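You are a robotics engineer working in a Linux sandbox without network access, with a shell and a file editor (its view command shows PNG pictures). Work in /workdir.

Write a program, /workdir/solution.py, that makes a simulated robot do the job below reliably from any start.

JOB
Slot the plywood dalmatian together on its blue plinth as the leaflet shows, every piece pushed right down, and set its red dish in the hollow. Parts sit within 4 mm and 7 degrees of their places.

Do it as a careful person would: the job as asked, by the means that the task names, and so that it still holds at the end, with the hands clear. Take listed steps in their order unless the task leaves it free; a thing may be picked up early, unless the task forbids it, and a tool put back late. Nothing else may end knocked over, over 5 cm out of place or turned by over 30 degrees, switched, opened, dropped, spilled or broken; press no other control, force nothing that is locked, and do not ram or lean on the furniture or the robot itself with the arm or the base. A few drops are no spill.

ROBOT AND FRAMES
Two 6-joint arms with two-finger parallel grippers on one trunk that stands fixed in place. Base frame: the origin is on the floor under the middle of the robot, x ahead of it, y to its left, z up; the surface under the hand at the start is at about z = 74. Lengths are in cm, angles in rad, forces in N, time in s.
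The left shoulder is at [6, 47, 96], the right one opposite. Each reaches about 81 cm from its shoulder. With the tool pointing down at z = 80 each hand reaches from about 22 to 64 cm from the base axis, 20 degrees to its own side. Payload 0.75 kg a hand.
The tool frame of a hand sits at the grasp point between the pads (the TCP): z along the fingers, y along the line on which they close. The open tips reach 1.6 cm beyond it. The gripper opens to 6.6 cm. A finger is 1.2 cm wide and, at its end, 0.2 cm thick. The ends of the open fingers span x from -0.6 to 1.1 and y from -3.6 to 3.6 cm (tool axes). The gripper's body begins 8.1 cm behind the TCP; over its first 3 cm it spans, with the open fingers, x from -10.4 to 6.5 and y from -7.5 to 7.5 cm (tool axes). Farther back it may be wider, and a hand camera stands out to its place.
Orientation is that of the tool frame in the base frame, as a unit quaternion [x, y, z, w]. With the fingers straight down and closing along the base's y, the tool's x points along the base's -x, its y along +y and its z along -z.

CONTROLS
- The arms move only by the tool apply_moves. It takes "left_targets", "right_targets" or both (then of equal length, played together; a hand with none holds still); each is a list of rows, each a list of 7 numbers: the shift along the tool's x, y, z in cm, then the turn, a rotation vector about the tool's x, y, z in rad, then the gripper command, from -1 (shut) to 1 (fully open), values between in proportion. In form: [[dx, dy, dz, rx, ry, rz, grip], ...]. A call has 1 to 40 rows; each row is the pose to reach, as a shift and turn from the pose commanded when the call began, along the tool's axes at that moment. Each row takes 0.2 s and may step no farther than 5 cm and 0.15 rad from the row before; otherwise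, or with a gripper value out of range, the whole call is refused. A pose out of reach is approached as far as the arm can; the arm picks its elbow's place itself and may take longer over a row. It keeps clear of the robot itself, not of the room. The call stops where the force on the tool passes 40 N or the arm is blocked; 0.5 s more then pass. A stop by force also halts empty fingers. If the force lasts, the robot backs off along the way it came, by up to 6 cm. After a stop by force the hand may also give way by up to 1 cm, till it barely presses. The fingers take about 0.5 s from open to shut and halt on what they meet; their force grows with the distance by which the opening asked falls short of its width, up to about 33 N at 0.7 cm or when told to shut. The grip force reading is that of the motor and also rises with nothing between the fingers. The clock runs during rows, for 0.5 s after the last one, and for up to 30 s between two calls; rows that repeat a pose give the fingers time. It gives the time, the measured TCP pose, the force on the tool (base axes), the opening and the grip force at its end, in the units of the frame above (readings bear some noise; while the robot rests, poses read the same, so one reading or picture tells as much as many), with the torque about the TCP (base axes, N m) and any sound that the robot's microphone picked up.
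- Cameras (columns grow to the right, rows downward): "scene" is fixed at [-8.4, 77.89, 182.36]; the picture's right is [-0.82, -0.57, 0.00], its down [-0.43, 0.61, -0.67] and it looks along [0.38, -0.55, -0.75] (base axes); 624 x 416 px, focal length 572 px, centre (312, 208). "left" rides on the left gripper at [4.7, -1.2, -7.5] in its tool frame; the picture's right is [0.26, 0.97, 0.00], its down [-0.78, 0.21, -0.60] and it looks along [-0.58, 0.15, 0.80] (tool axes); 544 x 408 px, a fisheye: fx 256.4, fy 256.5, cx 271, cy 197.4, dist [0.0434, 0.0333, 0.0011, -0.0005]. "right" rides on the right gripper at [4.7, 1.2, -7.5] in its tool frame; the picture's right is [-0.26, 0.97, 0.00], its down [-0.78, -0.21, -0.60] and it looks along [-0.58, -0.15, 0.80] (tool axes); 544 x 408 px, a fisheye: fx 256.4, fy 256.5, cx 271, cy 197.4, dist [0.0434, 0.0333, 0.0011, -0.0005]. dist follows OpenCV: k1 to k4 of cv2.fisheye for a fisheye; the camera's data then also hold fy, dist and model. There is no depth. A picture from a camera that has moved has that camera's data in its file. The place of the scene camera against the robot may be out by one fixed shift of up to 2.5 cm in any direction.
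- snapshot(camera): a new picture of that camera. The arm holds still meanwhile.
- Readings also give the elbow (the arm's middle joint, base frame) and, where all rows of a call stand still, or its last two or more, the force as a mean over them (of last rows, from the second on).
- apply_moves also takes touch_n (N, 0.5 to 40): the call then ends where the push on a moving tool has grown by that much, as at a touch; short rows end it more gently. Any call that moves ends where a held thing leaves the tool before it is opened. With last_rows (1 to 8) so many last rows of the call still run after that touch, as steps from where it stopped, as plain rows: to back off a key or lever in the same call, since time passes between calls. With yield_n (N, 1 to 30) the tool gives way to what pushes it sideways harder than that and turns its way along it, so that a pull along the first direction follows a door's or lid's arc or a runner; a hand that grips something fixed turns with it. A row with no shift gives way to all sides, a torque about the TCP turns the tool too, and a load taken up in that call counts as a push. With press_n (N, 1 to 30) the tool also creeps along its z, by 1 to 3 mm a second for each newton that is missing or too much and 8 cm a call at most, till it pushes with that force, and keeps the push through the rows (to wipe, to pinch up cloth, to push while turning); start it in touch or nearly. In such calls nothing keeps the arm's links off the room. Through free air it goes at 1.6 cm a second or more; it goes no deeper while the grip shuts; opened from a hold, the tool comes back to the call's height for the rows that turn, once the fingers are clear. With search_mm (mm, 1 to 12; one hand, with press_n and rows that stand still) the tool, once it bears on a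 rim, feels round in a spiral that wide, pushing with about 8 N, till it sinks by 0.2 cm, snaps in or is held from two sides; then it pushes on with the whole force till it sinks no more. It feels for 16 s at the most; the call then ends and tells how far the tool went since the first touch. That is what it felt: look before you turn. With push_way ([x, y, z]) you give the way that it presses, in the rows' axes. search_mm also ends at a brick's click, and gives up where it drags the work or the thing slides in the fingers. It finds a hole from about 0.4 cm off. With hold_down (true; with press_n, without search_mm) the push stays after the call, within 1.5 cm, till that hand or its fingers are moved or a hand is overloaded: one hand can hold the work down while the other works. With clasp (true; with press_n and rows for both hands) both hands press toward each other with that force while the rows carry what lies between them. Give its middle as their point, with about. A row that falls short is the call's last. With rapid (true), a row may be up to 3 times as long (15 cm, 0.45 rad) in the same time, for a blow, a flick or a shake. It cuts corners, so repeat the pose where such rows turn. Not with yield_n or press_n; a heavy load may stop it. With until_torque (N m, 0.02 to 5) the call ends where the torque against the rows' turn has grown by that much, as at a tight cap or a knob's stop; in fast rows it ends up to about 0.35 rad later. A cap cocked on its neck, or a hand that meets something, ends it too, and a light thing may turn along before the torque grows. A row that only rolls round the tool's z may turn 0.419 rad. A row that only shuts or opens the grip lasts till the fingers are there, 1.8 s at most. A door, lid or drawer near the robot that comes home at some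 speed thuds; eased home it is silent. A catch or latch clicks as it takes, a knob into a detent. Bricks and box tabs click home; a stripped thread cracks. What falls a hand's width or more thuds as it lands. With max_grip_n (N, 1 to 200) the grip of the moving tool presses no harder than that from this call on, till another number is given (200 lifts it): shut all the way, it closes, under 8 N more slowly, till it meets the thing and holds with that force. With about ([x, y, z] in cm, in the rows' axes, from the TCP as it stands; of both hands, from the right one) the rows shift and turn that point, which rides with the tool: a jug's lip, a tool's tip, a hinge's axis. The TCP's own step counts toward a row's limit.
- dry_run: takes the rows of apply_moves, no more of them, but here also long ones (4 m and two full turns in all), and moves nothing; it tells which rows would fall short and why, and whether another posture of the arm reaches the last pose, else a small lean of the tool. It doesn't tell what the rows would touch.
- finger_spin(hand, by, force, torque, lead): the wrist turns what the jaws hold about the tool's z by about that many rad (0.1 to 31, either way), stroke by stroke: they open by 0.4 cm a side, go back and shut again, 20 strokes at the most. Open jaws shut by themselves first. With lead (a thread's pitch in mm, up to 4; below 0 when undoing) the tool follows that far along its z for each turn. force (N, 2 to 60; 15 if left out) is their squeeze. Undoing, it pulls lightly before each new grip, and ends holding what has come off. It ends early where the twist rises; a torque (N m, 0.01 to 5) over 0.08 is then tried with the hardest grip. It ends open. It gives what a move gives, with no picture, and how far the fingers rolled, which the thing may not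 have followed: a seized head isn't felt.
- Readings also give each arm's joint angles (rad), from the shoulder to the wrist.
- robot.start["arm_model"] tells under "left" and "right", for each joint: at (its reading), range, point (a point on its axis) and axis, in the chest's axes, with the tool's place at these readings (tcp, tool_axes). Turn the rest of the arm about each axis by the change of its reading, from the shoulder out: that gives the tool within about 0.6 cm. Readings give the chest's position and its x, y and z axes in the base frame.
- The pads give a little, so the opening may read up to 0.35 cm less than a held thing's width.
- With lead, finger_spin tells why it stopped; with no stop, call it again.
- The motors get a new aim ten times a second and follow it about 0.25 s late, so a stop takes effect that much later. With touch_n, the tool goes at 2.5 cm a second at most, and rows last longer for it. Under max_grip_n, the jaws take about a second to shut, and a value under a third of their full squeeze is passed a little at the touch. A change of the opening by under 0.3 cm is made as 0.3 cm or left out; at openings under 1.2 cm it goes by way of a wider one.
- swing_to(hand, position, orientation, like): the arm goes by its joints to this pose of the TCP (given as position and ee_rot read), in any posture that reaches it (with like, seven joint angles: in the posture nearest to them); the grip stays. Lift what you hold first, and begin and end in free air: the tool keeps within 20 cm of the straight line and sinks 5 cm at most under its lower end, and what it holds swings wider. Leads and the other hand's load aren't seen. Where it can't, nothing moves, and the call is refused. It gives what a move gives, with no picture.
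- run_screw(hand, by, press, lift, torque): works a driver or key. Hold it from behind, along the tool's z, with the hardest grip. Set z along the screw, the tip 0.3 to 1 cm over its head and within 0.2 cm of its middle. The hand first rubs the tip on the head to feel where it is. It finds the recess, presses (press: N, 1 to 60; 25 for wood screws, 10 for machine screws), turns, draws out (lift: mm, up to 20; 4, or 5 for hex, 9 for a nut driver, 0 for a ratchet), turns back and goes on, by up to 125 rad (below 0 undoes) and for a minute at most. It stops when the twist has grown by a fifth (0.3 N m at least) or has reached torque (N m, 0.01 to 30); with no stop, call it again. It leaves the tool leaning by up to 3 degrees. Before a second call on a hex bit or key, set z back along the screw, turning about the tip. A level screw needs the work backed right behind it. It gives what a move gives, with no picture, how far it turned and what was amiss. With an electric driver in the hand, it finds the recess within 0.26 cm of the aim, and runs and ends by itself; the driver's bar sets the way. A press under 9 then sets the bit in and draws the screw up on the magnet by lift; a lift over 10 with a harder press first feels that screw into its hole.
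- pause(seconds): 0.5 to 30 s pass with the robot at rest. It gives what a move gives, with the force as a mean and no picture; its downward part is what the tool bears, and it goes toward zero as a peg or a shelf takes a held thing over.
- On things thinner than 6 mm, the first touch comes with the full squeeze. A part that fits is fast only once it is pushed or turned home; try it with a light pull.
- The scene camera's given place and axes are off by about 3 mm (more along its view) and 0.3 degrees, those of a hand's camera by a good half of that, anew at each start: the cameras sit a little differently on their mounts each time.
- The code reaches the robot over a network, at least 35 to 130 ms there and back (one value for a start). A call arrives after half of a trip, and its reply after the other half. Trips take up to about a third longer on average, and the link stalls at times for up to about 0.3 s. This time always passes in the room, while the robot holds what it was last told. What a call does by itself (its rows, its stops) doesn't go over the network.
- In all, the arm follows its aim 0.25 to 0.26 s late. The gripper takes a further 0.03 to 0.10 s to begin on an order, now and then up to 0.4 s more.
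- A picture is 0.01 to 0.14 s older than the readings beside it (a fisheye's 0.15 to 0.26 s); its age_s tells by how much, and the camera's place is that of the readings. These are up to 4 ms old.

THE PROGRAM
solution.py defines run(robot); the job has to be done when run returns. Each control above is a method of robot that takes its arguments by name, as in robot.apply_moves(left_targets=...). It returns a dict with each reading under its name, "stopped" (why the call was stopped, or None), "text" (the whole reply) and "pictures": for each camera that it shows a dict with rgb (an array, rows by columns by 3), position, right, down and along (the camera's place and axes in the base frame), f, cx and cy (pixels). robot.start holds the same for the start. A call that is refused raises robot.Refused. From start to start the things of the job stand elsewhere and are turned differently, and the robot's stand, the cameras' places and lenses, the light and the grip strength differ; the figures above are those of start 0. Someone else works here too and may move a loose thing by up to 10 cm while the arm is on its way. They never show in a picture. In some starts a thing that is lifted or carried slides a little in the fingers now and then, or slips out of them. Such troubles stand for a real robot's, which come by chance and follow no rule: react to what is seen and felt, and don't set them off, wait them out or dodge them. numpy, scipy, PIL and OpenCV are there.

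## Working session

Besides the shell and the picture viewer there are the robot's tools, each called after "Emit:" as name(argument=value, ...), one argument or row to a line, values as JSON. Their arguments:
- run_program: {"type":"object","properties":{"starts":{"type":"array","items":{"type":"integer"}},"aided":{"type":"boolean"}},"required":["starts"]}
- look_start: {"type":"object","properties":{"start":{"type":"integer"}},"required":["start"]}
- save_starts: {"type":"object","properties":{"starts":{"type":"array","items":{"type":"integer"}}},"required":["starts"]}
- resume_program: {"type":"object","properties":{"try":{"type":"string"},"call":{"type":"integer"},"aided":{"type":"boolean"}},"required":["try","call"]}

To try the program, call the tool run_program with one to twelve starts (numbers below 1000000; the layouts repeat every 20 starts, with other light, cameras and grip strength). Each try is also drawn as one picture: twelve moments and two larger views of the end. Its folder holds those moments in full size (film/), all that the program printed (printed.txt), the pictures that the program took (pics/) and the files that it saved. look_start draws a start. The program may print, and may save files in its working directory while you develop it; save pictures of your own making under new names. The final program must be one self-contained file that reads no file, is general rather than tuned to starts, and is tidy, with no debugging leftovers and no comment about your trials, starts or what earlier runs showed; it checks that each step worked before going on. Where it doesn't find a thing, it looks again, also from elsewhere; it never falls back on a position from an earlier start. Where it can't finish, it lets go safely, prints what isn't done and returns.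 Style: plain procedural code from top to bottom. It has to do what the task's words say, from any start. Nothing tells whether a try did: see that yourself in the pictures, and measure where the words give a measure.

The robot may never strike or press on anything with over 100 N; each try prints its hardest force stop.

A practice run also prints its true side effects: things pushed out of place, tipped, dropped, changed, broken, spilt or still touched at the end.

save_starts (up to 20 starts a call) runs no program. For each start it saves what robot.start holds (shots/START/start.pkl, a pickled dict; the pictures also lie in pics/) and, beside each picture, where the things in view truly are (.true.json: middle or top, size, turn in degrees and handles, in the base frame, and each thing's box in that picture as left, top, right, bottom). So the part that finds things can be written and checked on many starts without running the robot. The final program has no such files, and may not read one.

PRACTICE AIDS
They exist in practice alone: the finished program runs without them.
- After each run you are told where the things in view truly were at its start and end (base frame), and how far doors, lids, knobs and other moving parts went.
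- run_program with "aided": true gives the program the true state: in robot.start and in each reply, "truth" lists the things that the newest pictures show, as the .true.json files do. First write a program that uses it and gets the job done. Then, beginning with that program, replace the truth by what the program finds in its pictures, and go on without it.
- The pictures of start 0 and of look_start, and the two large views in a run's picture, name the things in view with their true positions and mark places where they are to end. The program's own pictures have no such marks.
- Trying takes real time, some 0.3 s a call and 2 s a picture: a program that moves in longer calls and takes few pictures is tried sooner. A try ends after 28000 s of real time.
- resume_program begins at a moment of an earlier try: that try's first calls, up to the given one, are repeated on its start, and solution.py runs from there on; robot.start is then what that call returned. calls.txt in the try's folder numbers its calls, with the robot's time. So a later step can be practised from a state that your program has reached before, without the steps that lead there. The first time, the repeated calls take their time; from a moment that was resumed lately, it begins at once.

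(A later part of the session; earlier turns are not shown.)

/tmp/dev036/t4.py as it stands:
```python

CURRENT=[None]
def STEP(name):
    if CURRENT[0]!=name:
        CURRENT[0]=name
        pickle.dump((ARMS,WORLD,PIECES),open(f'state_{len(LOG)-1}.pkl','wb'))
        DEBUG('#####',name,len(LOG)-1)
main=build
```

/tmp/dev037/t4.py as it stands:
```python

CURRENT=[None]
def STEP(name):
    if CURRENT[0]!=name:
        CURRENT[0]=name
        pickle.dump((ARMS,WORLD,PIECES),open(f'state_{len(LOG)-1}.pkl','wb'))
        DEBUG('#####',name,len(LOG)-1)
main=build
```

```bash
cd /workdir/dev; wc -l p*.py t4.py tlog.py; cat p8_build.py
```

```text
    11 p0_head.py
   357 p1_vision.py
    76 p2_arm.py
   181 p3_parts.py
   112 p4_motion.py
   299 p5_world.py
   274 p6_plan.py
   215 p7_push.py
   659 p8_build.py
    17 pushes.py
     8 t4.py
    41 tlog.py
  2250 total


# ---------------------------------------------------------------- looking

SLOT_PLAY = np.r_[0.1, 0.05, 0.05, np.radians([1.0, 0.5, 0.7])]
SEAT_PLAY = np.r_[0.04, 0.04, 0.04, np.radians([0.8, 1.5, 0.6])]
NECK_PLAY = np.r_[0.04, 0.04, 0.04, np.radians([1.4, 1.5, 1.4])]
UNSEATED = np.r_[0.12, 0.4, 0.12, np.radians([1.5, 3, 2])]
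TILTED = np.r_[0.12, 0.12, 0.2, np.radians([3, 3, 0.2])]
TRUST = np.array([0.8, 0.5, 0.8, 0.8, 1, 0.6])
PINCH = pose((0.4, 0, 0.8))

# How a held piece is sought: from which pose, sunk and swung how far, within what level shift, drop and turn,
# and at what handicap.
SLIDES = [('pose', 0, 0, 0.1, 0.1, 1.5, 0), ('grasped', 0, 0, 0.1, 0.1, 1.5, 0.02),
          ('grasped', 0.35, 0, 0.08, 0.2, 2, 0.03), ('grasped', 0.7, 0, 0.08, 0.2, 2, 0.04),
          ('pose', 0, 0, 0.1, 0.1, 6, 0.08), ('pose', 0, 0, 0.15, 0.5, 6, 0.12), ('pose', 0, 0, 0.8, 0.8, 12, 0.18),
          ('grasped', 0, -40, 0.5, 0.5, 7.5, 0.18), ('grasped', 0, 40, 0.5, 0.5, 7.5, 0.18)]

# Places from which the left hand overlooks the table, with its swing and tilt; the right hand mirrors them.
VIEWPOINTS = [((38, 32, 104), 0, -10), ((30, 14, 103), -30, 10), ((36, 4, 100), -50, 15), ((40, 14, 102), 10, -5),
              ((30, 36, 108), 10, 10), ((28, 22, 110), -10, 10), ((44, 30, 108), -30, -5), ((30, 8, 108), -20, 0)]


def other_hand(hand):
    return 'right' if hand == 'left' else 'left'


def park(robot, hand):
    approach(robot, hand, leaning((24, -38 * SENSE[hand], 104), 180, 0), 5)


def take_turn(robot, hand):
    """Gives this hand the table to itself."""
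    park(robot, other_hand(hand))
    WORLD['hand'] = hand


def look_round(robot, hand, viewpoints):
    """Views from one place after another, with the hand and its load above everything on the table."""
    take_turn(robot, hand)
    side, top = -SENSE[hand], cloud_now()[:, 2].max()
    for (x, y, z), swing, tilt in viewpoints:
        T = leaning((x, side * y, z), 180 + side * swing, tilt)
        load = [cloud_of([(name, T @ PIECES[name]['pose'])])[:-1, 2].min() for name in pieces_on(hand)]
        travel(robot, hand, within_reach(hand, raised(T, max(0, top + 3 - min(load + [z - 2])))))
        yield take_view(robot, hand)


def sight(view, board):
    return bool(board in WORLD['known'] and register(view, board)) or detect(view, board)


def find(robot, hand, board):
    """Searches for a board that isn't where it was expected. Tells whether it was found."""
    DEBUG('FIND', board, WORLD['x'][BLOCK[board]] * (1, 1, 57.3))
    loosen(board, 0.5, 2)
    for looker in (hand, other_hand(hand)) if board == 'plinth' else (hand,):
        for view in look_round(robot, looker, VIEWPOINTS[board == 'plinth':]):
            if sight(view, board):
                DEBUG('FOUND', view, WORLD['x'][BLOCK[board]] * (1, 1, 57.3))
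                return True
    return False


def regain(robot, hand, board, rise):
    """Lifts the hand clear and looks for the board from there, then from elsewhere. Tells whether it was found."""
    travel(robot, hand, within_reach(hand, raised(tool_now(hand), rise)))
    return sight(take_view(robot, hand), board) or find(robot, hand, board)


def survey(robot):
    """Finds the plinth, the racks and the table's ends. Tells whether all were found."""
    views = []
    for viewpoints in (VIEWPOINTS[:4], VIEWPOINTS[4:], VIEWPOINTS):
        for hand in HANDS:
            for view in look_round(robot, hand, viewpoints):
                views.append(view)
                for board in (hand + ' rack', 'plinth'):
                    sight(view, board)
        if len(WORLD['known']) == len(BOARDS):
            find_table_ends(views)
            DEBUG('survey', WORLD['x'][24:].reshape(3, 3) * (1, 1, 57.3), WORLD['front'], WORLD['back'])
            return True
    return False


def see_held(view, name):
    """Fits the held piece to the view and keeps its pose in the hand. Tells whether it was found.

    It is sought as it was last seen and as it was grasped, then lower and farther off, which takes better evidence,
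    and if it hardly shows at all, swung round between the pads.
    """
    hand, piece = view['hand'], PIECES[name]
    names = things(hands=[hand])
    k, bodies, tool, best = names.index(name), bodies_of(names), tool_now(hand), (0, None)
    level = tool @ PINCH @ pose(rotation=turn('y', np.degrees(np.arctan2(-tool[2, 0], -tool[2, 2]))))
    for start, sunk, swing, across, down, degrees, handicap in SLIDES:
        if best[0] > (0.3 if swing else 0.97 - handicap):
            break
        bodies[k] = (bodies[k][0], level @ pose((0, 0, sunk), turn('y', swing)) @ inv(level) @ tool @ piece[start])
        sigma = np.r_[across, 0.1, down, np.radians([2 if name == 'dish' else 0.5, degrees, 0.5])]
        result = fit(view, camera_now(hand), np.zeros(6), bodies, [k], [(level, [k], sigma)], degrees > 2)
        result['handicap'] = handicap + swing  # DEBUG
        best = max(best, (share_found(result, [k], 12) - handicap, result), key=lambda item: item[0])
    DEBUG('  held', view, best[1] or result, (best[1] or result)['handicap'], best[0], best[0] > 0.5 and gap(piece['grasped'], inv(tool) @ best[1]['bodies'][k][1]))
    if best[0] > 0.5:
        piece['pose'] = inv(tool) @ best[1]['bodies'][k][1]
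    return best[0] > 0.5


def off_seat(name, T):
    """Shift and turn of a piece at T from its seat, in its own axes at its joints."""
    return gap(PIECES[name]['seat'] @ joint_frame(name), T @ joint_frame(name))


def keep_pose(name, T, trust):
    """Notes how a piece stands on the plinth, trusting each part of its offset so far. It can't be below its seat."""
    off = off_seat(name, T) * trust
    up = 2 if name == 'dish' else 1
    off[up] = max(off[up], 0)
    PIECES[name]['pose'] = PIECES[name]['seat'] @ joint_frame(name) @ nudge(off) @ inv(joint_frame(name))


def off_goal(name, board, goal):
    """How far each of the piece's joints is from the goal, in the board's axes."""
    return apply(inv(board_pose(board)) @ pose_of(name), joint_points(name)) - apply(goal, joint_points(name))


def misfit(name):
    """How far a piece stands above or beside its seat, as a share of what the job allows."""
    off = off_goal(name, 'plinth', PIECES[name]['seat'])
    off[:, 2] = np.maximum(off[:, 2], 0)
    turned = off_seat(name, PIECES[name]['pose'])[3:5 if name == 'dish' else 6]
    return max(np.linalg.norm(off, axis=1).max() / 0.4, np.linalg.norm(turned) / np.radians(7))


def fault(name):
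    """A piece's misfit; for the head also how far it would carry the bone and the ears off to one side."""
    aside = np.abs(apply(PIECES[name]['pose'], HEAD_SLOTS)[:, 1]).max() if name == 'head' else 0
    return max(misfit(name), aside / 0.33)


def play_of(name):
    return TILTED if name == 'dish' else UNSEATED if is_set(name) else SLOT_PLAY


def see_board(view, board, watched=(), doubtful=None):
    """Fits a board and the pieces on it and keeps how they stand. Gives the fit or None.

    A piece that doesn't show where it should is searched for by itself, sooner if it is watched.
    The fit also gives, for each piece, its pose on the board and the share of its edges that was found.
    """
    slack = {name: NECK_PLAY if name in ('collar', 'head') else SEAT_PLAY
             for name in STEPS if board == 'plinth' and is_set(name)}
    slack.update({doubtful: play_of(doubtful)} if doubtful else {})
    result = register(view, board, slack)
    if result is None:
        return None
    bodies, result['found'], result['poses'] = result['bodies'], {}, {}
    for name in slack:
        k, trust = result['names'].index(name), 1 if name == doubtful else TRUST
        found, clear = share_found(result, [k], 12), result['count'][k] > 40
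        for wider in (1, 3):
            if found < (0.7 if name in watched else 0.45 * clear):
                group = loose_group(result['names'], name, bodies[k][1], play_of(name) * wider)
                trial = fit(view, result['camera'], np.zeros(6), bodies, group[1], [group])
                DEBUG('   refit', name, found, wider, share_found(trial, [k], 12), gap(bodies[k][1] @ joint_frame(name), trial['bodies'][k][1] @ joint_frame(name)))
                if share_found(trial, [k], 25) > max(found + 0.05 * (1 + wider), 0.55 + 0.03 * wider):
                    bodies, found, trust = trial['bodies'], share_found(trial, [k], 25), 1
        result['found'][name], result['poses'][name] = found, inv(result['board']) @ bodies[k][1]
        piece = PIECES[name]
        if found > 0.5 and is_set(name):
            keep_pose(name, result['poses'][name], trust)
            piece['amiss'] = fault(name) > piece['allowed'] + 0.15
            if piece['amiss'] and piece['done']: DEBUG('  AMISS', name, view, found, off_seat(name, piece['pose']))
        elif found > 0.5:
            piece['pose'] = result['poses'][name]
        elif clear and found < 0.35:
            piece['amiss'] = True
            DEBUG('  AMISS', name, view, found, result['count'][k])
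    return result


def inspect(robot, name):
    """Looks at a piece from above its grip and, if it shows badly, from either side. Tells whether it is there."""
    hand, board, grip = hand_for(name), PIECES[name]['on'], PIECES[name]['grip']
    for rise, aside, least in ((0, 0, 0.62), (2, 4, 0.55), (2, -4, 0.55), (0, 0, 0.4)):
        take_turn(robot, hand)
        ARMS[hand]['grip'] = FULL_OPENING if name == 'dish' else 2.4
        T = clear_above(hand, pose_of(name) @ grip @ pose((0, aside, 0)), lift_clear(name, grip) + rise)
        approach(robot, hand, T, 2.2)
        view = take_view(robot, hand)
        if board == 'table':
            if spot_dish(view):
                return True
            continue
        result = see_board(view, board, [name], name)
        DEBUG('placed' if board == 'plinth' else 'rack', view, result, result and result['found'][name], result and board == 'plinth' and off_seat(name, result['poses'][name]))
        if result and result['found'][name] > least:
            return True
        if result is None:
            find(robot, hand, board)
    return False


# ---------------------------------------------------------------- pushing the plinth

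def plinth_place():
    return WORLD['x'][BLOCK['plinth']].copy()


def push(robot, hand, stroke, stance):
    """Makes one push with the shut fingertips and sees where the plinth went. Tells whether it was seen."""
    take_turn(robot, hand)
    planned, ARMS[hand]['grip'] = plinth_place(), 0
    travel(robot, hand, stroke_path(planned, stroke, stance)[0])
    if not see_board(take_view(robot, hand), 'plinth'):
        if not find(robot, hand, 'plinth'):
            return False
        if np.abs((plinth_place() - planned) * (1, 1, 15)).max() > 1.5:
            return True
        take_turn(robot, hand)
        travel(robot, hand, stroke_path(plinth_place(), stroke, stance)[0])
    before = plinth_place()
    start, *along, back = stroke_path(before, stroke, stance)[1:-1]
    if go(robot, hand, start, 1.0, touch_n=18):
        settle(robot, hand, start, [FINGERTIP], 0.3, 3)
    if np.linalg.norm(apply(start, FINGERTIP) - apply(tool_now(hand), FINGERTIP)) < 0.9:
        shove(robot, hand, [joints_to(hand, T) for T in along])
        done = np.argmin([np.linalg.norm(gap(T, tool_now(hand))[:3]) for T in along]) / (len(along) - 1) * stroke[1]
        loosen('plinth', 0.2 + 0.06 * done, 1 + 0.6 * done, shifted(before, slide_of(stroke[0], done)))
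    off = pose(back[:3, 3] - along[-1][:3, 3]) @ tool_now(hand)
    follow(robot, hand, [joints_to(hand, T) for T in (tool_now(hand), off, raised(off, 3))], free=False)
    seen = regain(robot, hand, 'plinth', 9)
    moved = np.linalg.norm((plinth_place() - before)[:2]) > 0.3 * stroke[1]
    PLAN['barred'] = [] if moved else PLAN['barred'] + [(hand, stroke[0])]
    DEBUG('PUSH', len(LOG) - 1, hand, stroke, [k for k, s in enumerate(STANCES) if s is stance], before * (1, 1, 57.3), slide_of(*stroke) * (1, 1, 57.3), np.r_[turn('z', -57.3 * before[2])[:2, :2] @ (plinth_place() - before)[:2], 57.3 * (plinth_place() - before)[2]], leeway(plinth_place()[None]))
    return seen


def arrange(robot, name):
    """Pushes the plinth to where this piece and the later ones can be set. Gives the way to set it, or None."""
    names, fresh = list(STEPS)[list(STEPS).index(name):], False
    for _ in range(40):
        if name not in PLAN.get('before', ()) or np.abs(PLAN['racks'] - WORLD['x'][RACK_BLOCKS]).max() > 1.5:
            plan_pushes(names)
            fresh = True
        chosen = next_push(name, WORLD['hand'])
        if not fresh and (chosen or best_way(name) is None):
            PLAN.clear()
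        elif chosen is None:
            break
        elif not push(robot, *chosen):
            return None
    return best_way(name)


# ---------------------------------------------------------------- taking and setting a piece

CATCH_FORCE = 5.5

# Offsets from the seen place of a slot, along the piece and across it, to be tried in turn when it catches on a rim.
AIMS = [(0, 0), (0, 0), (-0.2, 0), (0.2, 0), (0, 0.13), (0, -0.13), (-0.38, 0), (0.38, 0),
        (-0.15, 0.2), (0.15, -0.2), (-0.15, -0.2), (0.15, 0.2)]


def holding(name):
    arm = ARMS[hand_for(name)]
    return arm['grip'] == 0 and arm['opening'] > (3 if name == 'dish' else 0.15)


def clearing(name):
    """An opening that lets go of the piece without touching its neighbours."""
    return 5.8 if name == 'dish' else 1.3 if 'rib' in name else 2.0


def grasp(robot, name):
    """Comes down on the piece and shuts the fingers. Tells whether they hold it."""
    hand, piece, tip = hand_for(name), PIECES[name], pose(FINGERTIP)
    at, grip = pose_of(name), piece['grip'] @ pose((0, -ARMS[hand]['midplane'], 0))
    T = leaned_in(hand, at @ grip)
    above = within_reach(hand, raised(T, lift_clear(name, grip)))
    approach(robot, hand, above, 2.7)
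    settle(robot, hand, above, [FINGERTIP], 0.45, 2)
    if go(robot, hand, T, 1.0):
        settle(robot, hand, T, [FINGERTIP], 0.15)
    DEBUG('at grip', gap(at @ grip, tool_now(hand)))
    if np.abs(gap(T @ tip, tool_now(hand) @ tip)[:3]).max() < 0.6:
        set_grip(robot, hand, 0, max_grip_n=20 if name == 'dish' else 200)
        if piece['on'] in BOARDS:
            loosen(piece['on'], 0.2, 0.6)
        if holding(name):
            # The pads draw the piece to their middle and turn it parallel to them.
            off = gap(at @ grip @ tip, tool_now(hand) @ tip) * (1, 0, 1, 0, 1, 0)
            held = inv(grip @ tip @ nudge(off) @ inv(tip))
            piece.update(on=hand, pose=held, grasped=held, done=False)
            return True
    DEBUG('NO GRASP', ARMS[hand]['opening'])
    set_grip(robot, hand, clearing(name))
< truncated lines 315-355 >
....7)


def lowest(name, board):
    """How low a piece is pressed. The bone is left to slide the last bit, as a push on it would tip the head."""
    return 0.15 if (name, board) == ('bone', 'plinth') else -0.5


def can_set(name, board, seat):
    """Whether the hand still holds the piece, and so that it has the reach and the room to set it there."""
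    hand, others = hand_for(name), cloud_now()
    tools = [tool_for(name, board, seat, height) for height in (0, rims_of(name, board)[0] + 0.35)]
    turned = np.linalg.norm(gap(PIECES[name]['grip'], inv(PIECES[name]['pose']))[3:])
    return (holding(name) and turned < np.radians(25 if board == 'plinth' else 60)
            and arm_room(hand, tools[0], others) > -0.5 and spare_reach(hand, np.array(tools)).min() > -0.3)


def aim(robot, name, board, seat, most_misfit=1.6):
    """Looks at the held piece and at what it slots into. Gives its seat as that now stands, or None."""
    hand, receivers = hand_for(name), receivers_of(name, board)
    if not holding(name):
        return None
    view = take_view(robot, hand)
    see_held(view, name)
    result = see_board(view, board, receivers)
    if result is None:
        DEBUG('  dog None', view)
        return None
    if not can_set(name, board, seat):
        DEBUG('  CANNOT SET', view)
        return None
    if any(PIECES[other]['amiss'] and (result['found'][other] < 0.5 or misfit(other) > most_misfit)
           for other in receivers):
        DEBUG('  RECEIVER AMISS', view)
        return None
    shifts = [apply(result['poses'][other] @ inv(PIECES[other]['seat']), point) - point
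              for other, point in zip(receivers, apply(seat, joint_points(name)))]
    DEBUG('  dog', view, result, np.array(shifts).ravel()[:, None].T, off_goal(name, board, seat).ravel()[:, None].T, [round(float(result['found'][o]),2) for o in receivers])
    return pose(np.minimum(np.mean(shifts, 0), (np.inf, np.inf, 0))) @ seat if shifts else seat


def lower(robot, name, board, goal, top, bottom):
    """Lowers the held piece step by step. Gives the height at which it caught on something, or None."""
    hand, reached = hand_for(name), top
    for height in np.linspace(top, bottom, int(np.ceil((top - bottom) / 0.85)) + 1)[1:]:
        for attempt in range(3):
            before = reached
            target = np.clip(reached - 0.9, lowest(name, board) - 0.3, height) if attempt else height
            glide(robot, hand, tool_for(name, board, goal, target), held_points(name), free=False)
            if attempt or name == 'backbone':
                see_held(take_view(robot, hand), name)
            reached = off_goal(name, board, goal)[:, 2].max()
            DEBUG('down', target, off_goal(name, board, goal).ravel()[:, None].T, FORCE(hand))
            if reached < height + 0.25 or ARMS[hand]['force'][2] > CATCH_FORCE or (attempt and reached > before - 0.2):
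                break
        if reached > height + 0.25 or not holding(name):
            return reached
    return None


def feel_round(robot, hand):
    """Presses the held thing lightly on the rim that it stands on, and feels round until it sinks."""
    arm = ARMS[hand]
    reply = robot.apply_moves(**{hand + '_targets': [[0, 0, 0, 0, 0, 0, -1]] * 2}, press_n=6, search_mm=4,
                              push_way=(-arm['read'][2, :3]).tolist())
    note_readings(reply)
    forget_command(arm)
    if not reply['stopped']:
        # The spiral leaves the command off to one side; a stop at a touch brings it back to the hand.
        go(robot, hand, raised(tool_now(hand), -1.5), 0.3, free=False, touch_n=2)


def press_home(robot, name, board, goal):
    glide(robot, hand_for(name), tool_for(name, board, goal, lowest(name, board)), held_points(name), free=False)
    DEBUG('press', off_goal(name, board, goal).ravel()[:, None].T, FORCE(hand_for(name)))


def ease_off(robot, name, board, seat, goal, rest):
    """Takes the load off the piece, so that neither it nor the hand springs aside when the fingers open.

    What it is slotted into goes back sideways from where it is now, the goal, to where it rested untouched.
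    """
    hand, points = hand_for(name), held_points(name)
    aside = rest[1, 3] - seat[1, 3] + off_goal(name, board, goal)[:, 1].mean() if receivers_of(name, board) else 0
    goal = pose((goal[0, 3] - seat[0, 3], aside, 0)) @ seat
    eased = tool_for(name, board, goal, off_goal(name, board, goal)[:, 2].max() + 0.12)
    glide(robot, hand, eased, points, free=False)
    settle(robot, hand, eased, points, 0.1, 4, free=False)
    DEBUG('relaxed', off_goal(name, board, goal).ravel()[:, None].T, FORCE(hand))


def feed(robot, name, board, seat):
    """Feeds the held piece past one rim after the other and presses it home. Tells whether it may be let go."""
    hand, piece, rims = hand_for(name), PIECES[name], rims_of(name, board)
    travel(robot, hand, within_reach(hand, tool_for(name, board, seat, rims[0] + 2.2)))
    goal, height = aim(robot, name, board, seat), rims[0] + 0.35
    if goal is None or np.abs(off_goal(name, board, goal)[:, :2]).max() > 3:
        return False
    glide(robot, hand, tool_for(name, board, goal, height), held_points(name))
    while piece['misses'] < len(AIMS):
        goal = aim(robot, name, board, seat, 0.95 if height < rims[0] else 1.6)
        if goal is None:
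            return False
        if height > rims[0]:
            rest = goal
        goal = pose(np.r_[(goal @ inv(piece['pose']))[:2, :2] @ AIMS[piece['misses']], 0]) @ goal
        settle(robot, hand, tool_for(name, board, goal, height), held_points(name), 0.09, 5, hop=0.7)
        DEBUG('settled', height, off_goal(name, board, goal).ravel()[:, None].T, len(LOG))
        below = max([rim + 0.3 for rim in rims if rim + 0.7 < height] + [0])
        caught = lower(robot, name, board, goal, height, max(below, lowest(name, board)))
        if caught is None and below > 0:
            height = below
            continue
        low = max(past_rims(name, board), rims[-1] - 0.7 if piece['misses'] > 1 else 0)
        if name == 'dish' and caught is not None and caught > low and holding(name):
            feel_round(robot, hand)
            DEBUG('FELT', caught, off_goal(name, board, goal).mean(0))
            caught = off_goal(name, board, goal)[:, 2].mean()
        if caught is None or caught < low:
            press_home(robot, name, board, goal)
            goal = aim(robot, name, board, seat)
            if goal is None or np.abs(off_goal(name, board, goal)[:, :2]).max() > 0.55:
                DEBUG('BESIDE')
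                return False
            caught = off_goal(name, board, goal)[:, 2].max()
            if caught < low:
                ease_off(robot, name, board, seat, goal, rest)
                return True
            DEBUG('NOT HOME', caught)
        DEBUG('MISS', caught)
        piece['misses'], height = piece['misses'] + 1, max(caught, rims[-1]) + 0.35
        glide(robot, hand, tool_for(name, board, goal, height), held_points(name), hop=0.7, free=False)
    return False


def let_go(robot, name, board, seat):
    """Opens the fingers and draws them up off the piece."""
    hand, grip = hand_for(name), inv(PIECES[name]['pose'])
    set_grip(robot, hand, clearing(name))
    PIECES[name].update(on=board, pose=seat, amiss=False)
    go(robot, hand, raised(tool_now(hand), lift_clear(name, grip) + 1), 0.7, free=False)


def set_on(robot, name, board, seat):
    """Slots the held piece into the plinth or its rack and lets go. Tells whether it went in."""
    hand, piece = hand_for(name), PIECES[name]
    piece['misses'] = 0
    for _ in range(3):
        if piece['misses'] == len(AIMS) or not can_set(name, board, seat):
            break
        take_turn(robot, hand)
        if feed(robot, name, board, seat):
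            let_go(robot, name, board, seat)
            return True
        if not (holding(name) and regain(robot, hand, board, 7)):
            break
    return False


def put_back(robot, name):
    """Returns the held piece to its rack. If it won't go into its slot, it is set down on it."""
    hand = hand_for(name)
    rack, place = hand + ' rack', racked(hand + ' rack', name)
    DEBUG('PUT BACK', name)
    if set_on(robot, name, rack, place):
        return
    if holding(name):
        T = leaned_in(hand, board_pose(rack) @ place @ PIECES[name]['grip'])
        travel(robot, hand, within_reach(hand, raised(T, 5)))
        go(robot, hand, T, 0.5, free=False, touch_n=7)
        let_go(robot, name, rack, place)
    DEBUG('LOST', name, len(LOG), tool_now(hand)[:3, 3])
    PIECES[name]['on'] = None


# ---------------------------------------------------------------- the job

def fetch(robot, name):
    """Readies the plinth for a piece and lifts the piece from its rack. Tells whether the arm can get it there."""
    piece, way = PIECES[name], arrange(robot, name)
    DEBUG('=====', name, way and (way['tilt'], round(float(way['reach']), 1), way['grip'][:3, 3]), LAST['clock'], len(LOG))
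    if way is None:
        return False
    piece.update(grip=way['grip'], seat=way['seat'])
    if not inspect(robot, name):
        piece['on'] = None
    elif spare_reach(hand_for(name), pose_of(name) @ way['grip']) > -2 and pick(robot, name):
        put_back(robot, name)
    return True


def set_upright(robot, name, press):
    """Pinches a set piece and brings it, with what it carries, squarely to its seat."""
    hand, piece, seat = hand_for(name), PIECES[name], PIECES[name]['seat']
    stack, load = next(with_load(base) for base in STEPS if name in with_load(base)), with_load(name)[1:]
    aside = (apply(piece['pose'] @ piece['grip'], FINGERTIP) - apply(seat @ piece['grip'], FINGERTIP))[1]
    if not grasp(robot, name):
        return
    for other in load:
        PIECES[other].update(on=hand, pose=piece['pose'] @ inv(seat) @ PIECES[other]['seat'])
    if press:
        press_home(robot, name, 'plinth', seat)
    for _ in range(2):
        aim(robot, name, 'plinth', seat)
        # What leans springs back a little, so it is taken a little past upright.
        T = tool_for(name, 'plinth', pose((0, -0.3 * aside, 0)) @ seat, 0.1)
        settle(robot, hand, T, held_points(name), 0.08, free=False)
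        DEBUG('upright', off_goal(name, 'plinth', seat).ravel()[:, None].T, aside)
    for other in set(stack) - {name}:
        PIECES[other].update(on='plinth', pose=PIECES[other]['seat'])
    let_go(robot, name, 'plinth', seat)


def straighten(robot, name):
    """Pushes a piece on the plinth squarely down, or lifts it if it stands on a rim. Tells whether that can be done."""
    piece, grip = PIECES[name], regrip(name)
    height = off_goal(name, 'plinth', piece['seat'])[:, 2].max()
    lift = name in ('dish', 'bone') or height > past_rims(name, 'plinth')
    DEBUG('STRAIGHTEN', name, off_seat(name, piece['pose']), fault(name), lift, grip is not None and grip[:3, 3])
    if grip is None or (lift and any(name in STEPS[other][2] for other in pieces_on('plinth'))):
        return False
    piece['grip'] = grip
    set_grip(robot, hand_for(name), clearing(name))
    if lift:
        pick(robot, name)
    else:
        set_upright(robot, name, height > 0.12)
    return True


def recover(robot, name):
    """Looks for a lost piece in its seat, then in its rack, or for the dish all round. Tells whether it was found."""
    piece, rack = PIECES[name], hand_for(name) + ' rack'
    piece.update(on='plinth', pose=piece['seat'])
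    if inspect(robot, name):
        return True
    piece.update(on=None, done=False)
    if name != 'dish':
        piece.update(on=rack, pose=racked(rack, name))
        if not inspect(robot, name):
            piece['on'] = None
    elif any(spot_dish(view) for hand in HANDS[::-1] for view in look_round(robot, hand, VIEWPOINTS)):
        for board, place in (('plinth', piece['seat']), (rack, racked(rack, name))):
            if np.linalg.norm((board_pose(board) @ place - pose_of(name))[:3, 3] * (1, 1, 0.7)) < 1:
                piece.update(on=board, pose=place)
    return piece['on'] is not None


def advance(robot, name):
    """Does the next thing that a piece needs. Tells whether there was anything left to try."""
    piece = PIECES[name]
    if piece['on'] is None:
        return recover(robot, name)
    if piece['on'] in (*RACKS, 'table'):
        return fetch(robot, name)
    if piece['on'] in HANDS:
        if not set_on(robot, name, 'plinth', piece['seat']):
            put_back(robot, name)
    elif not inspect(robot, name):
        piece['on'] = None
    elif fault(name) < piece['allowed']:
        piece.update(pose=piece['seat'], done=True, amiss=False)
    else:
        piece.update(allowed=min(piece['allowed'] + 0.1, 0.85), amiss=True)
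        return straighten(robot, name)
    return True


def undone():
    return [name for name in STEPS if PIECES[name]['amiss'] or not PIECES[name]['done']]


def assemble(robot):
    """Works through the leaflet, going back to any piece that has been disturbed since it was set."""
    passed_over = set()
    while set(undone()) - passed_over:
        name = (pieces_on('left') + pieces_on('right') + [name for name in undone() if name not in passed_over])[0]
        piece = PIECES[name]
        STEP(name)  # DEBUG
        piece['tries'] += 1
        if (piece['tries'] > 20 and piece['on'] not in HANDS) or not advance(robot, name):
            DEBUG('FAILED', name, piece['on'], piece['done'])
            if not (piece['done'] or is_set(name)):
                return
            piece.update(on='plinth', pose=piece['seat'], done=True, amiss=True)
            passed_over.add(name)


def review(robot):
    """Looks the dog over from both sides; if it doesn't show, each piece is in doubt. Tells whether all is well."""
    DEBUG('##### review', len(LOG) - 1)
    fits = [see_board(view, 'plinth') for hand in HANDS for view in look_round(robot, hand, VIEWPOINTS[1:3])]
    for result in fits: DEBUG('review', result, result and {n: (round(float(result['found'][n]), 2), round(float(fault(n)), 1)) for n in result['found']})
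    if not any(fits):
        for piece in PIECES.values():
            piece['amiss'] = True
    return not undone()


def build(robot):
    start_arms(robot.start)
    start_world()
    try:
        if survey(robot):
            assemble(robot)
            for _ in range(3):
                if not all(piece['done'] for piece in PIECES.values()) or review(robot):
                    break
                assemble(robot)
        else:
            print('Not found:', ', '.join(board for board in BOARDS if board not in WORLD['known']))
    except robot.Refused as refusal:
        print('The robot refused a move:', refusal)
    for name in pieces_on('left') + pieces_on('right'):
        put_back(robot, name)
    for hand in HANDS:
        park(robot, hand)
    print('Not done: ' + ', '.join(undone()) if undone() else 'The dog is built and its dish is set.')
    DEBUG('DONE', undone(), LAST['clock'])
```

```bash
cd /workdir/dev; sed -n 312,358p p8_build.py; cat p5_world.py
```

```text
        DEBUG('opening', ARMS[hand]['opening'])
        if not (holding(name) and see_held(take_view(robot, hand), name)):
            return False
        if np.linalg.norm(apply(piece['grasped'] @ inv(piece['pose']), FINGERTIP) - FINGERTIP) < 0.85:
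            if name != 'dish':
                ARMS[hand]['midplane'] = apply(piece['pose'] @ piece['grip'], FINGERTIP)[1]
            return False
    return True


def tool_for(name, board, goal, height=0.0):
    """The tool's pose that has the held piece this high above the goal, a pose on the board."""
    return raised(board_pose(board) @ goal @ inv(PIECES[name]['pose']), height)


def held_points(name):
    return apply(PIECES[name]['pose'], joint_points(name))


def receivers_of(name, board):
    return STEPS[name][2] if board == 'plinth' else ()


def rims_of(name, board):
    return JOINTS[kind_of(name)][1] if board == 'plinth' else [1.2]


def past_rims(name, board):
    """The height under which a piece has surely passed all rims."""
    return min(rims_of(name, board)[-1] - 0.23, 0.9 if 'legs' in name else 0.7)


def lowest(name, board):
    """How low a piece is pressed. The bone is left to slide the last bit, as a push on it would tip the head."""
    return 0.15 if (name, board) == ('bone', 'plinth') else -0.5


def can_set(name, board, seat):
    """Whether the hand still holds the piece, and so that it has the reach and the room to set it there."""
    hand, others = hand_for(name), cloud_now()
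    tools = [tool_for(name, board, seat, height) for height in (0, rims_of(name, board)[0] + 0.35)]
    turned = np.linalg.norm(gap(PIECES[name]['grip'], inv(PIECES[name]['pose']))[3:])
    return (holding(name) and turned < np.radians(25 if board == 'plinth' else 60)
            and arm_room(hand, tools[0], others) > -0.5 and spare_reach(hand, np.array(tools)).min() > -0.3)


def aim(robot, name, board, seat, most_misfit=1.6):


# ---------------------------------------------------------------- where things are

# One Kalman filter holds each arm's joint and tool offsets and each board's x, y and yaw.
BLOCK = {'left': np.arange(0, 12), 'right': np.arange(12, 24), 'plinth': np.arange(24, 27),
         'left rack': np.arange(27, 30), 'right rack': np.arange(30, 33)}
BOARDS = ('plinth', 'left rack', 'right rack')
ARM_SIGMA = np.r_[0.02, 0.025, 0.035, 0.05, 0.05, 0.04, spread(0.4, 0.6)]
BODY_SWAY = np.r_[0.15, 0.04, 0.02, np.radians([0.3, 0.1, 0.2])]
MODEL_NOISE = spread(0.07, 0.15)


def start_world():
    WORLD.update(x=np.zeros(33), P=np.diag(np.r_[ARM_SIGMA, ARM_SIGMA, np.ones(9)] ** 2), known=set(),
                 front=0.0, back=np.inf, hand=None)
    PLAN.clear()
    PIECES.update({name: {'on': rack, 'pose': racked(rack, name), 'done': False, 'amiss': False, 'allowed': 0.6,
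                          'tries': 0} for rack in RACKS for name in RACKS[rack]})
    for hand in HANDS:
        q = joints_for(hand, leaning((40, -15 * SENSE[hand], 85), 180, 0))
        update_world(lambda x: (true_tool(hand, q, x) - chain(hand, q)[0])[:3, 3], BLOCK[hand], np.eye(3) * 0.7 ** 2)


def true_tool(hand, q, x=None):
    offsets = (WORLD['x'] if x is None else x)[BLOCK[hand]]
    return chain(hand, q + offsets[:6])[0] @ nudge(offsets[6:])


def tool_now(hand):
    """The tool's true pose, including what the last picture showed beyond the model."""
    return true_tool(hand, ARMS[hand]['q']) @ ARMS[hand]['residue']


def joints_to(hand, T):
    """The joint readings at which the tool truly has this pose."""
    offsets = WORLD['x'][BLOCK[hand]]
    return joints_for(hand, T @ inv(nudge(offsets[6:]) @ ARMS[hand]['residue'])) - offsets[:6]


def flat_pose(board, place):
    """The pose of a board that lies on the table at this place (x, y, yaw), or at these places."""
    x, y, yaw = np.moveaxis(place, -1, 0)
    T = np.zeros(x.shape + (4, 4)) + pose((0, 0, TABLE_Z + SHAPES[kind_of(board)]['high'][2]))
    T[..., 0, 3], T[..., 1, 3] = x, y
    T[..., 0, 0], T[..., 1, 1], T[..., 1, 0], T[..., 0, 1] = np.cos(yaw), np.cos(yaw), np.sin(yaw), -np.sin(yaw)
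    return T


def board_pose(board, x=None):
    return flat_pose(board, (WORLD['x'] if x is None else x)[BLOCK[board]])


def pose_of(name):
    if name in BOARDS:
        return board_pose(name)
    on = PIECES[name]['on']
    return (tool_now(on) if on in HANDS else board_pose(on) if on in BOARDS else np.eye(4)) @ PIECES[name]['pose']


def pieces_on(holder):
    return [name for name, piece in PIECES.items() if piece['on'] == holder]


def is_set(name):
    return PIECES[name]['on'] == 'plinth'


def things(boards=BOARDS, hands=()):
    """The names of these boards and of the pieces on them and in these hands."""
    return ([name for board in boards if board in WORLD['known'] for name in [board] + pieces_on(board)]
            + [name for hand in hands for name in pieces_on(hand)])


def bodies_of(names):
    return [(SHAPES[kind_of(name)], pose_of(name)) for name in names]


def slopes(function, x, columns):
    J = np.zeros((len(function(x)), len(x)))
    J[:, columns] = np.array([function(x + 1e-5 * np.eye(len(x))[k]) - function(x) for k in columns]).T / 1e-5
    return J


def update_world(error, columns, noise):
    """An iterated Kalman update toward error(x) = 0."""
    prior, P = WORLD['x'], WORLD['P']
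    x = prior
    for _ in range(3):
        J = slopes(error, x, columns)
        S = J @ P @ J.T + noise
        news = -error(x) - J @ (prior - x)
        gain = P @ J.T @ np.linalg.inv(S)
        x, before = prior + gain @ news, x
        if np.abs(x - before).max() < 2e-3:
            break
    WORLD.update(x=x, P=P - gain @ S @ gain.T)


def loosen(board, cm, degrees, at=None):
    """Adds doubt to a board's pose, and sets it if it is given."""
    k = BLOCK[board]
    WORLD['P'][k, k] += np.array([cm, cm, np.radians(degrees)]) ** 2
    if at is not None:
        WORLD['x'][k] = at


def take_view(robot, hand):
    arm = ARMS[hand]
    picture = robot.snapshot(camera=hand)['pictures'][hand]
    if 'mount' not in arm:
        arm['mount'] = inv(arm['read']) @ camera_pose(picture)
    return dict(make_view(picture, arm['mount'], arm['opening']), hand=hand, q=arm['q'])


def camera_now(hand):
    return tool_now(hand) @ ARMS[hand]['mount']


def share_found(result, members, least=25):
    return result['hits'][members].sum() / max(result['count'][members].sum(), least)


def with_load(name):
    """A piece and, if it stands on the backbone, all that is slotted into it and so leans with it."""
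    if not is_set(name) or name == 'backbone' or not STEPS[name][2]:
        return [name]
    return [name] + [top for other in pieces_on('plinth') if name in STEPS[other][2] for top in with_load(other)]


def loose_group(names, name, T, play):
    return T @ joint_frame(name), [names.index(other) for other in with_load(name)], play


def register(view, board, slack=None, camera=None):
    """Fits a board with its pieces to a view and learns from it. Gives the fit, or None if they aren't there.

    slack: for some pieces, how far each may be off its pose on the board. One piece may be missing altogether.
    """
    hand, names = view['hand'], things(hands=[view['hand']])
    wanted = [names.index(name) for name in things([board])]
    columns = np.r_[BLOCK[hand], BLOCK[board]]

    def tool_on_board(x):
        return inv(board_pose(board, x)) @ true_tool(hand, view['q'], x)

    expected = tool_on_board(WORLD['x'])
    J = slopes(lambda x: gap(expected, tool_on_board(x)), WORLD['x'], columns)
    sigma = 1.5 * np.sqrt(np.diag(J @ WORLD['P'] @ J.T)) + spread(0.2, 0.6)
    dog = [names.index(name) for name in pieces_on(board) if board == 'plinth' and STEPS[name][2]]
    loose = [(board_pose(board) @ pose((0, 0, 9)), dog, BODY_SWAY)] if dog else []
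    loose += [loose_group(names, name, pose_of(name), slack[name]) for name in STEPS if name in (slack or ())]
    fits = []
    for search, wider in [(False, 1)] * int(camera is not None or sigma[:3].max() < 0.5) + [(True, 1), (True, 1.6)]:
        result = fit(view, camera_now(hand) if camera is None else camera, sigma * wider, bodies_of(names), wanted,
                     loose, search)
        fits.append((2 * result['hits'].sum() - result['count'].sum() - 15 * wider, result))
        if share_found(result, wanted) > 0.7:
            break
    result = max(fits, key=lambda item: item[0])[1]
    worst = max(wanted[1:], key=lambda k: result['count'][k] - 2 * result['hits'][k], default=None)
    if max(share_found(result, wanted, 50), share_found(result, [k for k in wanted if k != worst], 100)) < 0.58:
        return None
    seen = inv(board_pose(board)) @ result['camera'] @ inv(ARMS[hand]['mount'])
    result.update(names=names, board=board_pose(board))
    update_world(lambda x: gap(seen, tool_on_board(x)), columns, result['doubt'][:6, :6] + np.diag(MODEL_NOISE ** 2))
    ARMS[hand]['residue'] = inv(tool_on_board(WORLD['x'])) @ seen
    return result


# ---------------------------------------------------------------- finding the boards

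MAP_X, MAP_Y = np.arange(5, 90, 0.5), np.arange(-70, 70, 0.5)


def colour_masks(rgb):
    """Blue, wood, mat and red pixels, after taking out the colour cast that the mat shows.

    Where a colour's strongest channel is overexposed, the other two have to tell it.
    """
    soft = cv2.GaussianBlur(rgb.astype(np.float32), (0, 0), 1.2)
    log, glaring = np.log(soft + 8), soft > 225
    warm, cool = log[..., 0] - log[..., 1], log[..., 2] - log[..., 1]
    pale_blue, pale_wood = glaring[..., 2] & (warm < -0.12), glaring[..., 0] & (cool < -0.2) & (cool > -0.5)
    mat = (warm < -0.17) & (cool < 0.08) & ~pale_blue
    if mat.sum() > 3000:
        warm = warm - np.clip(np.median(warm[mat]) + 0.4, -0.1, 0.1)
        cool = cool - np.clip(np.median(cool[mat]) + 0.15, -0.1, 0.1)
    return {'plinth': (cool - warm > 0.4) & (cool > 0.13) | pale_blue,
            'rack': (warm > 0.1) & (warm < 0.6) & (cool < -0.22) | pale_wood,
            'mat': (warm < -0.2) & (cool < 0.05) & ~pale_blue, 'dish': warm > 0.7}


def map_points(z):
    return np.stack(np.meshgrid(MAP_X, MAP_Y, z, indexing='ij'), -1)[:, :, 0]


def from_above(view, camera, image, z):
    """An image of the view laid on the level z; not a number where the view doesn't show it."""
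    pixels = to_pixels(view['picture'], apply(inv(camera), map_points(z)))
    return np.where(read_at(view['free'].astype(np.float32), pixels) > 0.9,
                    read_at(image.astype(np.float32), pixels), np.nan)


def likely_places(view, board):
    """Poses (x, y, yaw) of the board at the patch of its colour and size, each way round."""
    kind = kind_of(board)
    masks = colour_masks(view['picture']['rgb'])
    other = masks['mat'] | masks['rack' if kind == 'plinth' else 'plinth']
    evidence = from_above(view, camera_now(view['hand']), masks[kind] * 1.2 - other * 0.8 - 0.2, TABLE_Z + 2)
    evidence = np.nan_to_num(evidence).astype(np.float32)
    if kind == 'rack':
        evidence[:, MAP_Y * SENSE[board.split()[0]] > 12] = 0
    half = SHAPES[kind]['high'][:2]
    offsets = np.stack(np.mgrid[-42:43, -42:43], -1) * 0.5
    best = (0.35 * 16 * half.prod(), None)
    for yaw in np.arange(0, 180, 3):
        beyond = (np.abs(offsets @ turn('z', yaw)[:2, :2]) - half).max(-1)
        score = (cv2.filter2D(evidence, -1, (beyond < 0).astype(np.float32))
                 - cv2.filter2D(np.maximum(evidence, 0), -1, ((beyond > 0.8) & (beyond < 3)).astype(np.float32)))
        i, j = np.unravel_index(score.argmax(), score.shape)
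        best = max(best, (score[i, j], (MAP_X[i], MAP_Y[j], yaw)), key=lambda item: item[0])
    if best[1] is None:
        return []
    x, y, yaw = best[1]
    return [np.array([x, y, np.radians(yaw + extra)]) for extra in np.arange(0, 360, 180 if kind == 'plinth' else 90)]


def detect(view, board):
    """Looks for a board anywhere in the view. Tells whether it was found beyond doubt."""
    camera, tries = camera_now(view['hand']), []
    for place in likely_places(view, board):
        T = flat_pose(board, place)
        pixels = to_pixels(view['picture'], apply(inv(camera) @ T, OUTER_POINTS[kind_of(board)]))
        if read_at(view['free'].astype(np.float32), pixels[None]).mean() < 0.8:
            return False
        bodies = [(SHAPES[kind_of(board)], T)]
        bodies += [(SHAPES[kind_of(name)], T @ PIECES[name]['pose']) for name in pieces_on(board)]
        result = fit(dict(view, pivot=inv(camera) @ T), camera, spread(1.2, 3.5), bodies, range(len(bodies)))
        as_before = board in WORLD['known'] and np.cos(place[2] - WORLD['x'][BLOCK[board]][2]) > 0.75
        tries.append((2 * result['hits'].sum() - result['count'].sum() + 25 * as_before, place, result))
    tries.sort(key=lambda item: -item[0])
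    if not tries:
        return False
    score, place, result = tries[0]
    if score < max(50, tries[1][0] + 20) or np.trace(result['doubt'][:3, :3]) > 0.7 ** 2:
        return False
    before = WORLD['x'].copy(), WORLD['P'].copy(), set(WORLD['known'])
    loosen(board, 5, 12, place)
    WORLD['known'].add(board)
    if register(view, board, camera=result['camera']) is None:
        WORLD['x'], WORLD['P'], WORLD['known'] = before
        return False
    return True


def spot_dish(view):
    """Looks for the dish, level or leaning, at each red patch of the view and keeps how it stands.

    Tells whether it was found.
    """
    camera, best = camera_now(view['hand']), (0.55, None)
    others = bodies_of([name for name in things() if name != 'dish'])
    red = colour_masks(view['picture']['rgb'])['dish'] & view['free']
    sizes, middles = cv2.connectedComponentsWithStats(red.astype(np.uint8))[2:]
    rays = to_rays(view['picture'], middles[1:][sizes[1:, cv2.CC_STAT_AREA] > 200]) @ camera[:3, :3].T
    guesses = [(1.2, 0, 0), (3.8, 0, 0)] + [(z, way, 25) for z in (2.2, 4.5) for way in range(0, 360, 60)]
    for height, way, lean in guesses:
        for ray in rays[rays[:, 2] < -0.3]:
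            T = pose(camera[:3, 3] + ray * (TABLE_Z + height - camera[2, 3]) / ray[2],
                     turn('z', way) @ turn('y', lean) @ turn('z', -way))
            if best[0] > 0.75 or T[0, 3] > WORLD['back']:
                continue
            for cm, degrees in ((0.6, 5 + lean / 4), (0.3, 2 + lean / 6)):
                result = fit(view, camera, np.zeros(6), [(SHAPES['dish'], T)] + others, [0],
                             [(T, [0], spread(cm, (degrees, degrees, 0)))])
                T = result['bodies'][0][1]
            if share_found(result, [0], 40) > 0.4: DEBUG('   dish?', view, height, way, lean, share_found(result, [0], 40), result, T[:3, 3], T[:2, 2])
            best = max(best, (share_found(result, [0], 40) - lean / 500, T), key=lambda item: item[0])
    if best[1] is not None:
        PIECES['dish'].update(on='table', pose=best[1])
    return best[1] is not None


def find_table_ends(views):
    """The table's front edge and the leaflet's foot are where the mat between the racks begins and ends."""
    middle = np.mean([board_pose(rack)[:2, 3] for rack in RACKS], 0)
    lane = np.abs(MAP_Y - middle[1]) < 12
    points = map_points(TABLE_Z)[:, lane]
    seen, mat = np.zeros((2, len(MAP_X)))
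    for view in views:
        camera = true_tool(view['hand'], view['q']) @ ARMS[view['hand']]['mount']
        laid = from_above(view, camera, colour_masks(view['picture']['rgb'])['mat'], TABLE_Z)[:, lane]
        hidden = cast(camera[:3, 3], unit(points - camera[:3, 3]).reshape(-1, 3), bodies_of(things()))[2] >= 0
        laid[hidden.reshape(laid.shape)] = np.nan
        seen, mat = seen + np.isfinite(laid).sum(1), mat + np.nansum(laid, 1)
    score = np.r_[0, np.cumsum(2 * mat / (seen + 5) - 0.9 * seen / (seen + 5) - 0.1)]
    k = np.searchsorted(MAP_X, middle[0])
    WORLD['front'], WORLD['back'] = MAP_X[score[:k].argmin()], MAP_X[k + score[k:].argmax() - 1]
```

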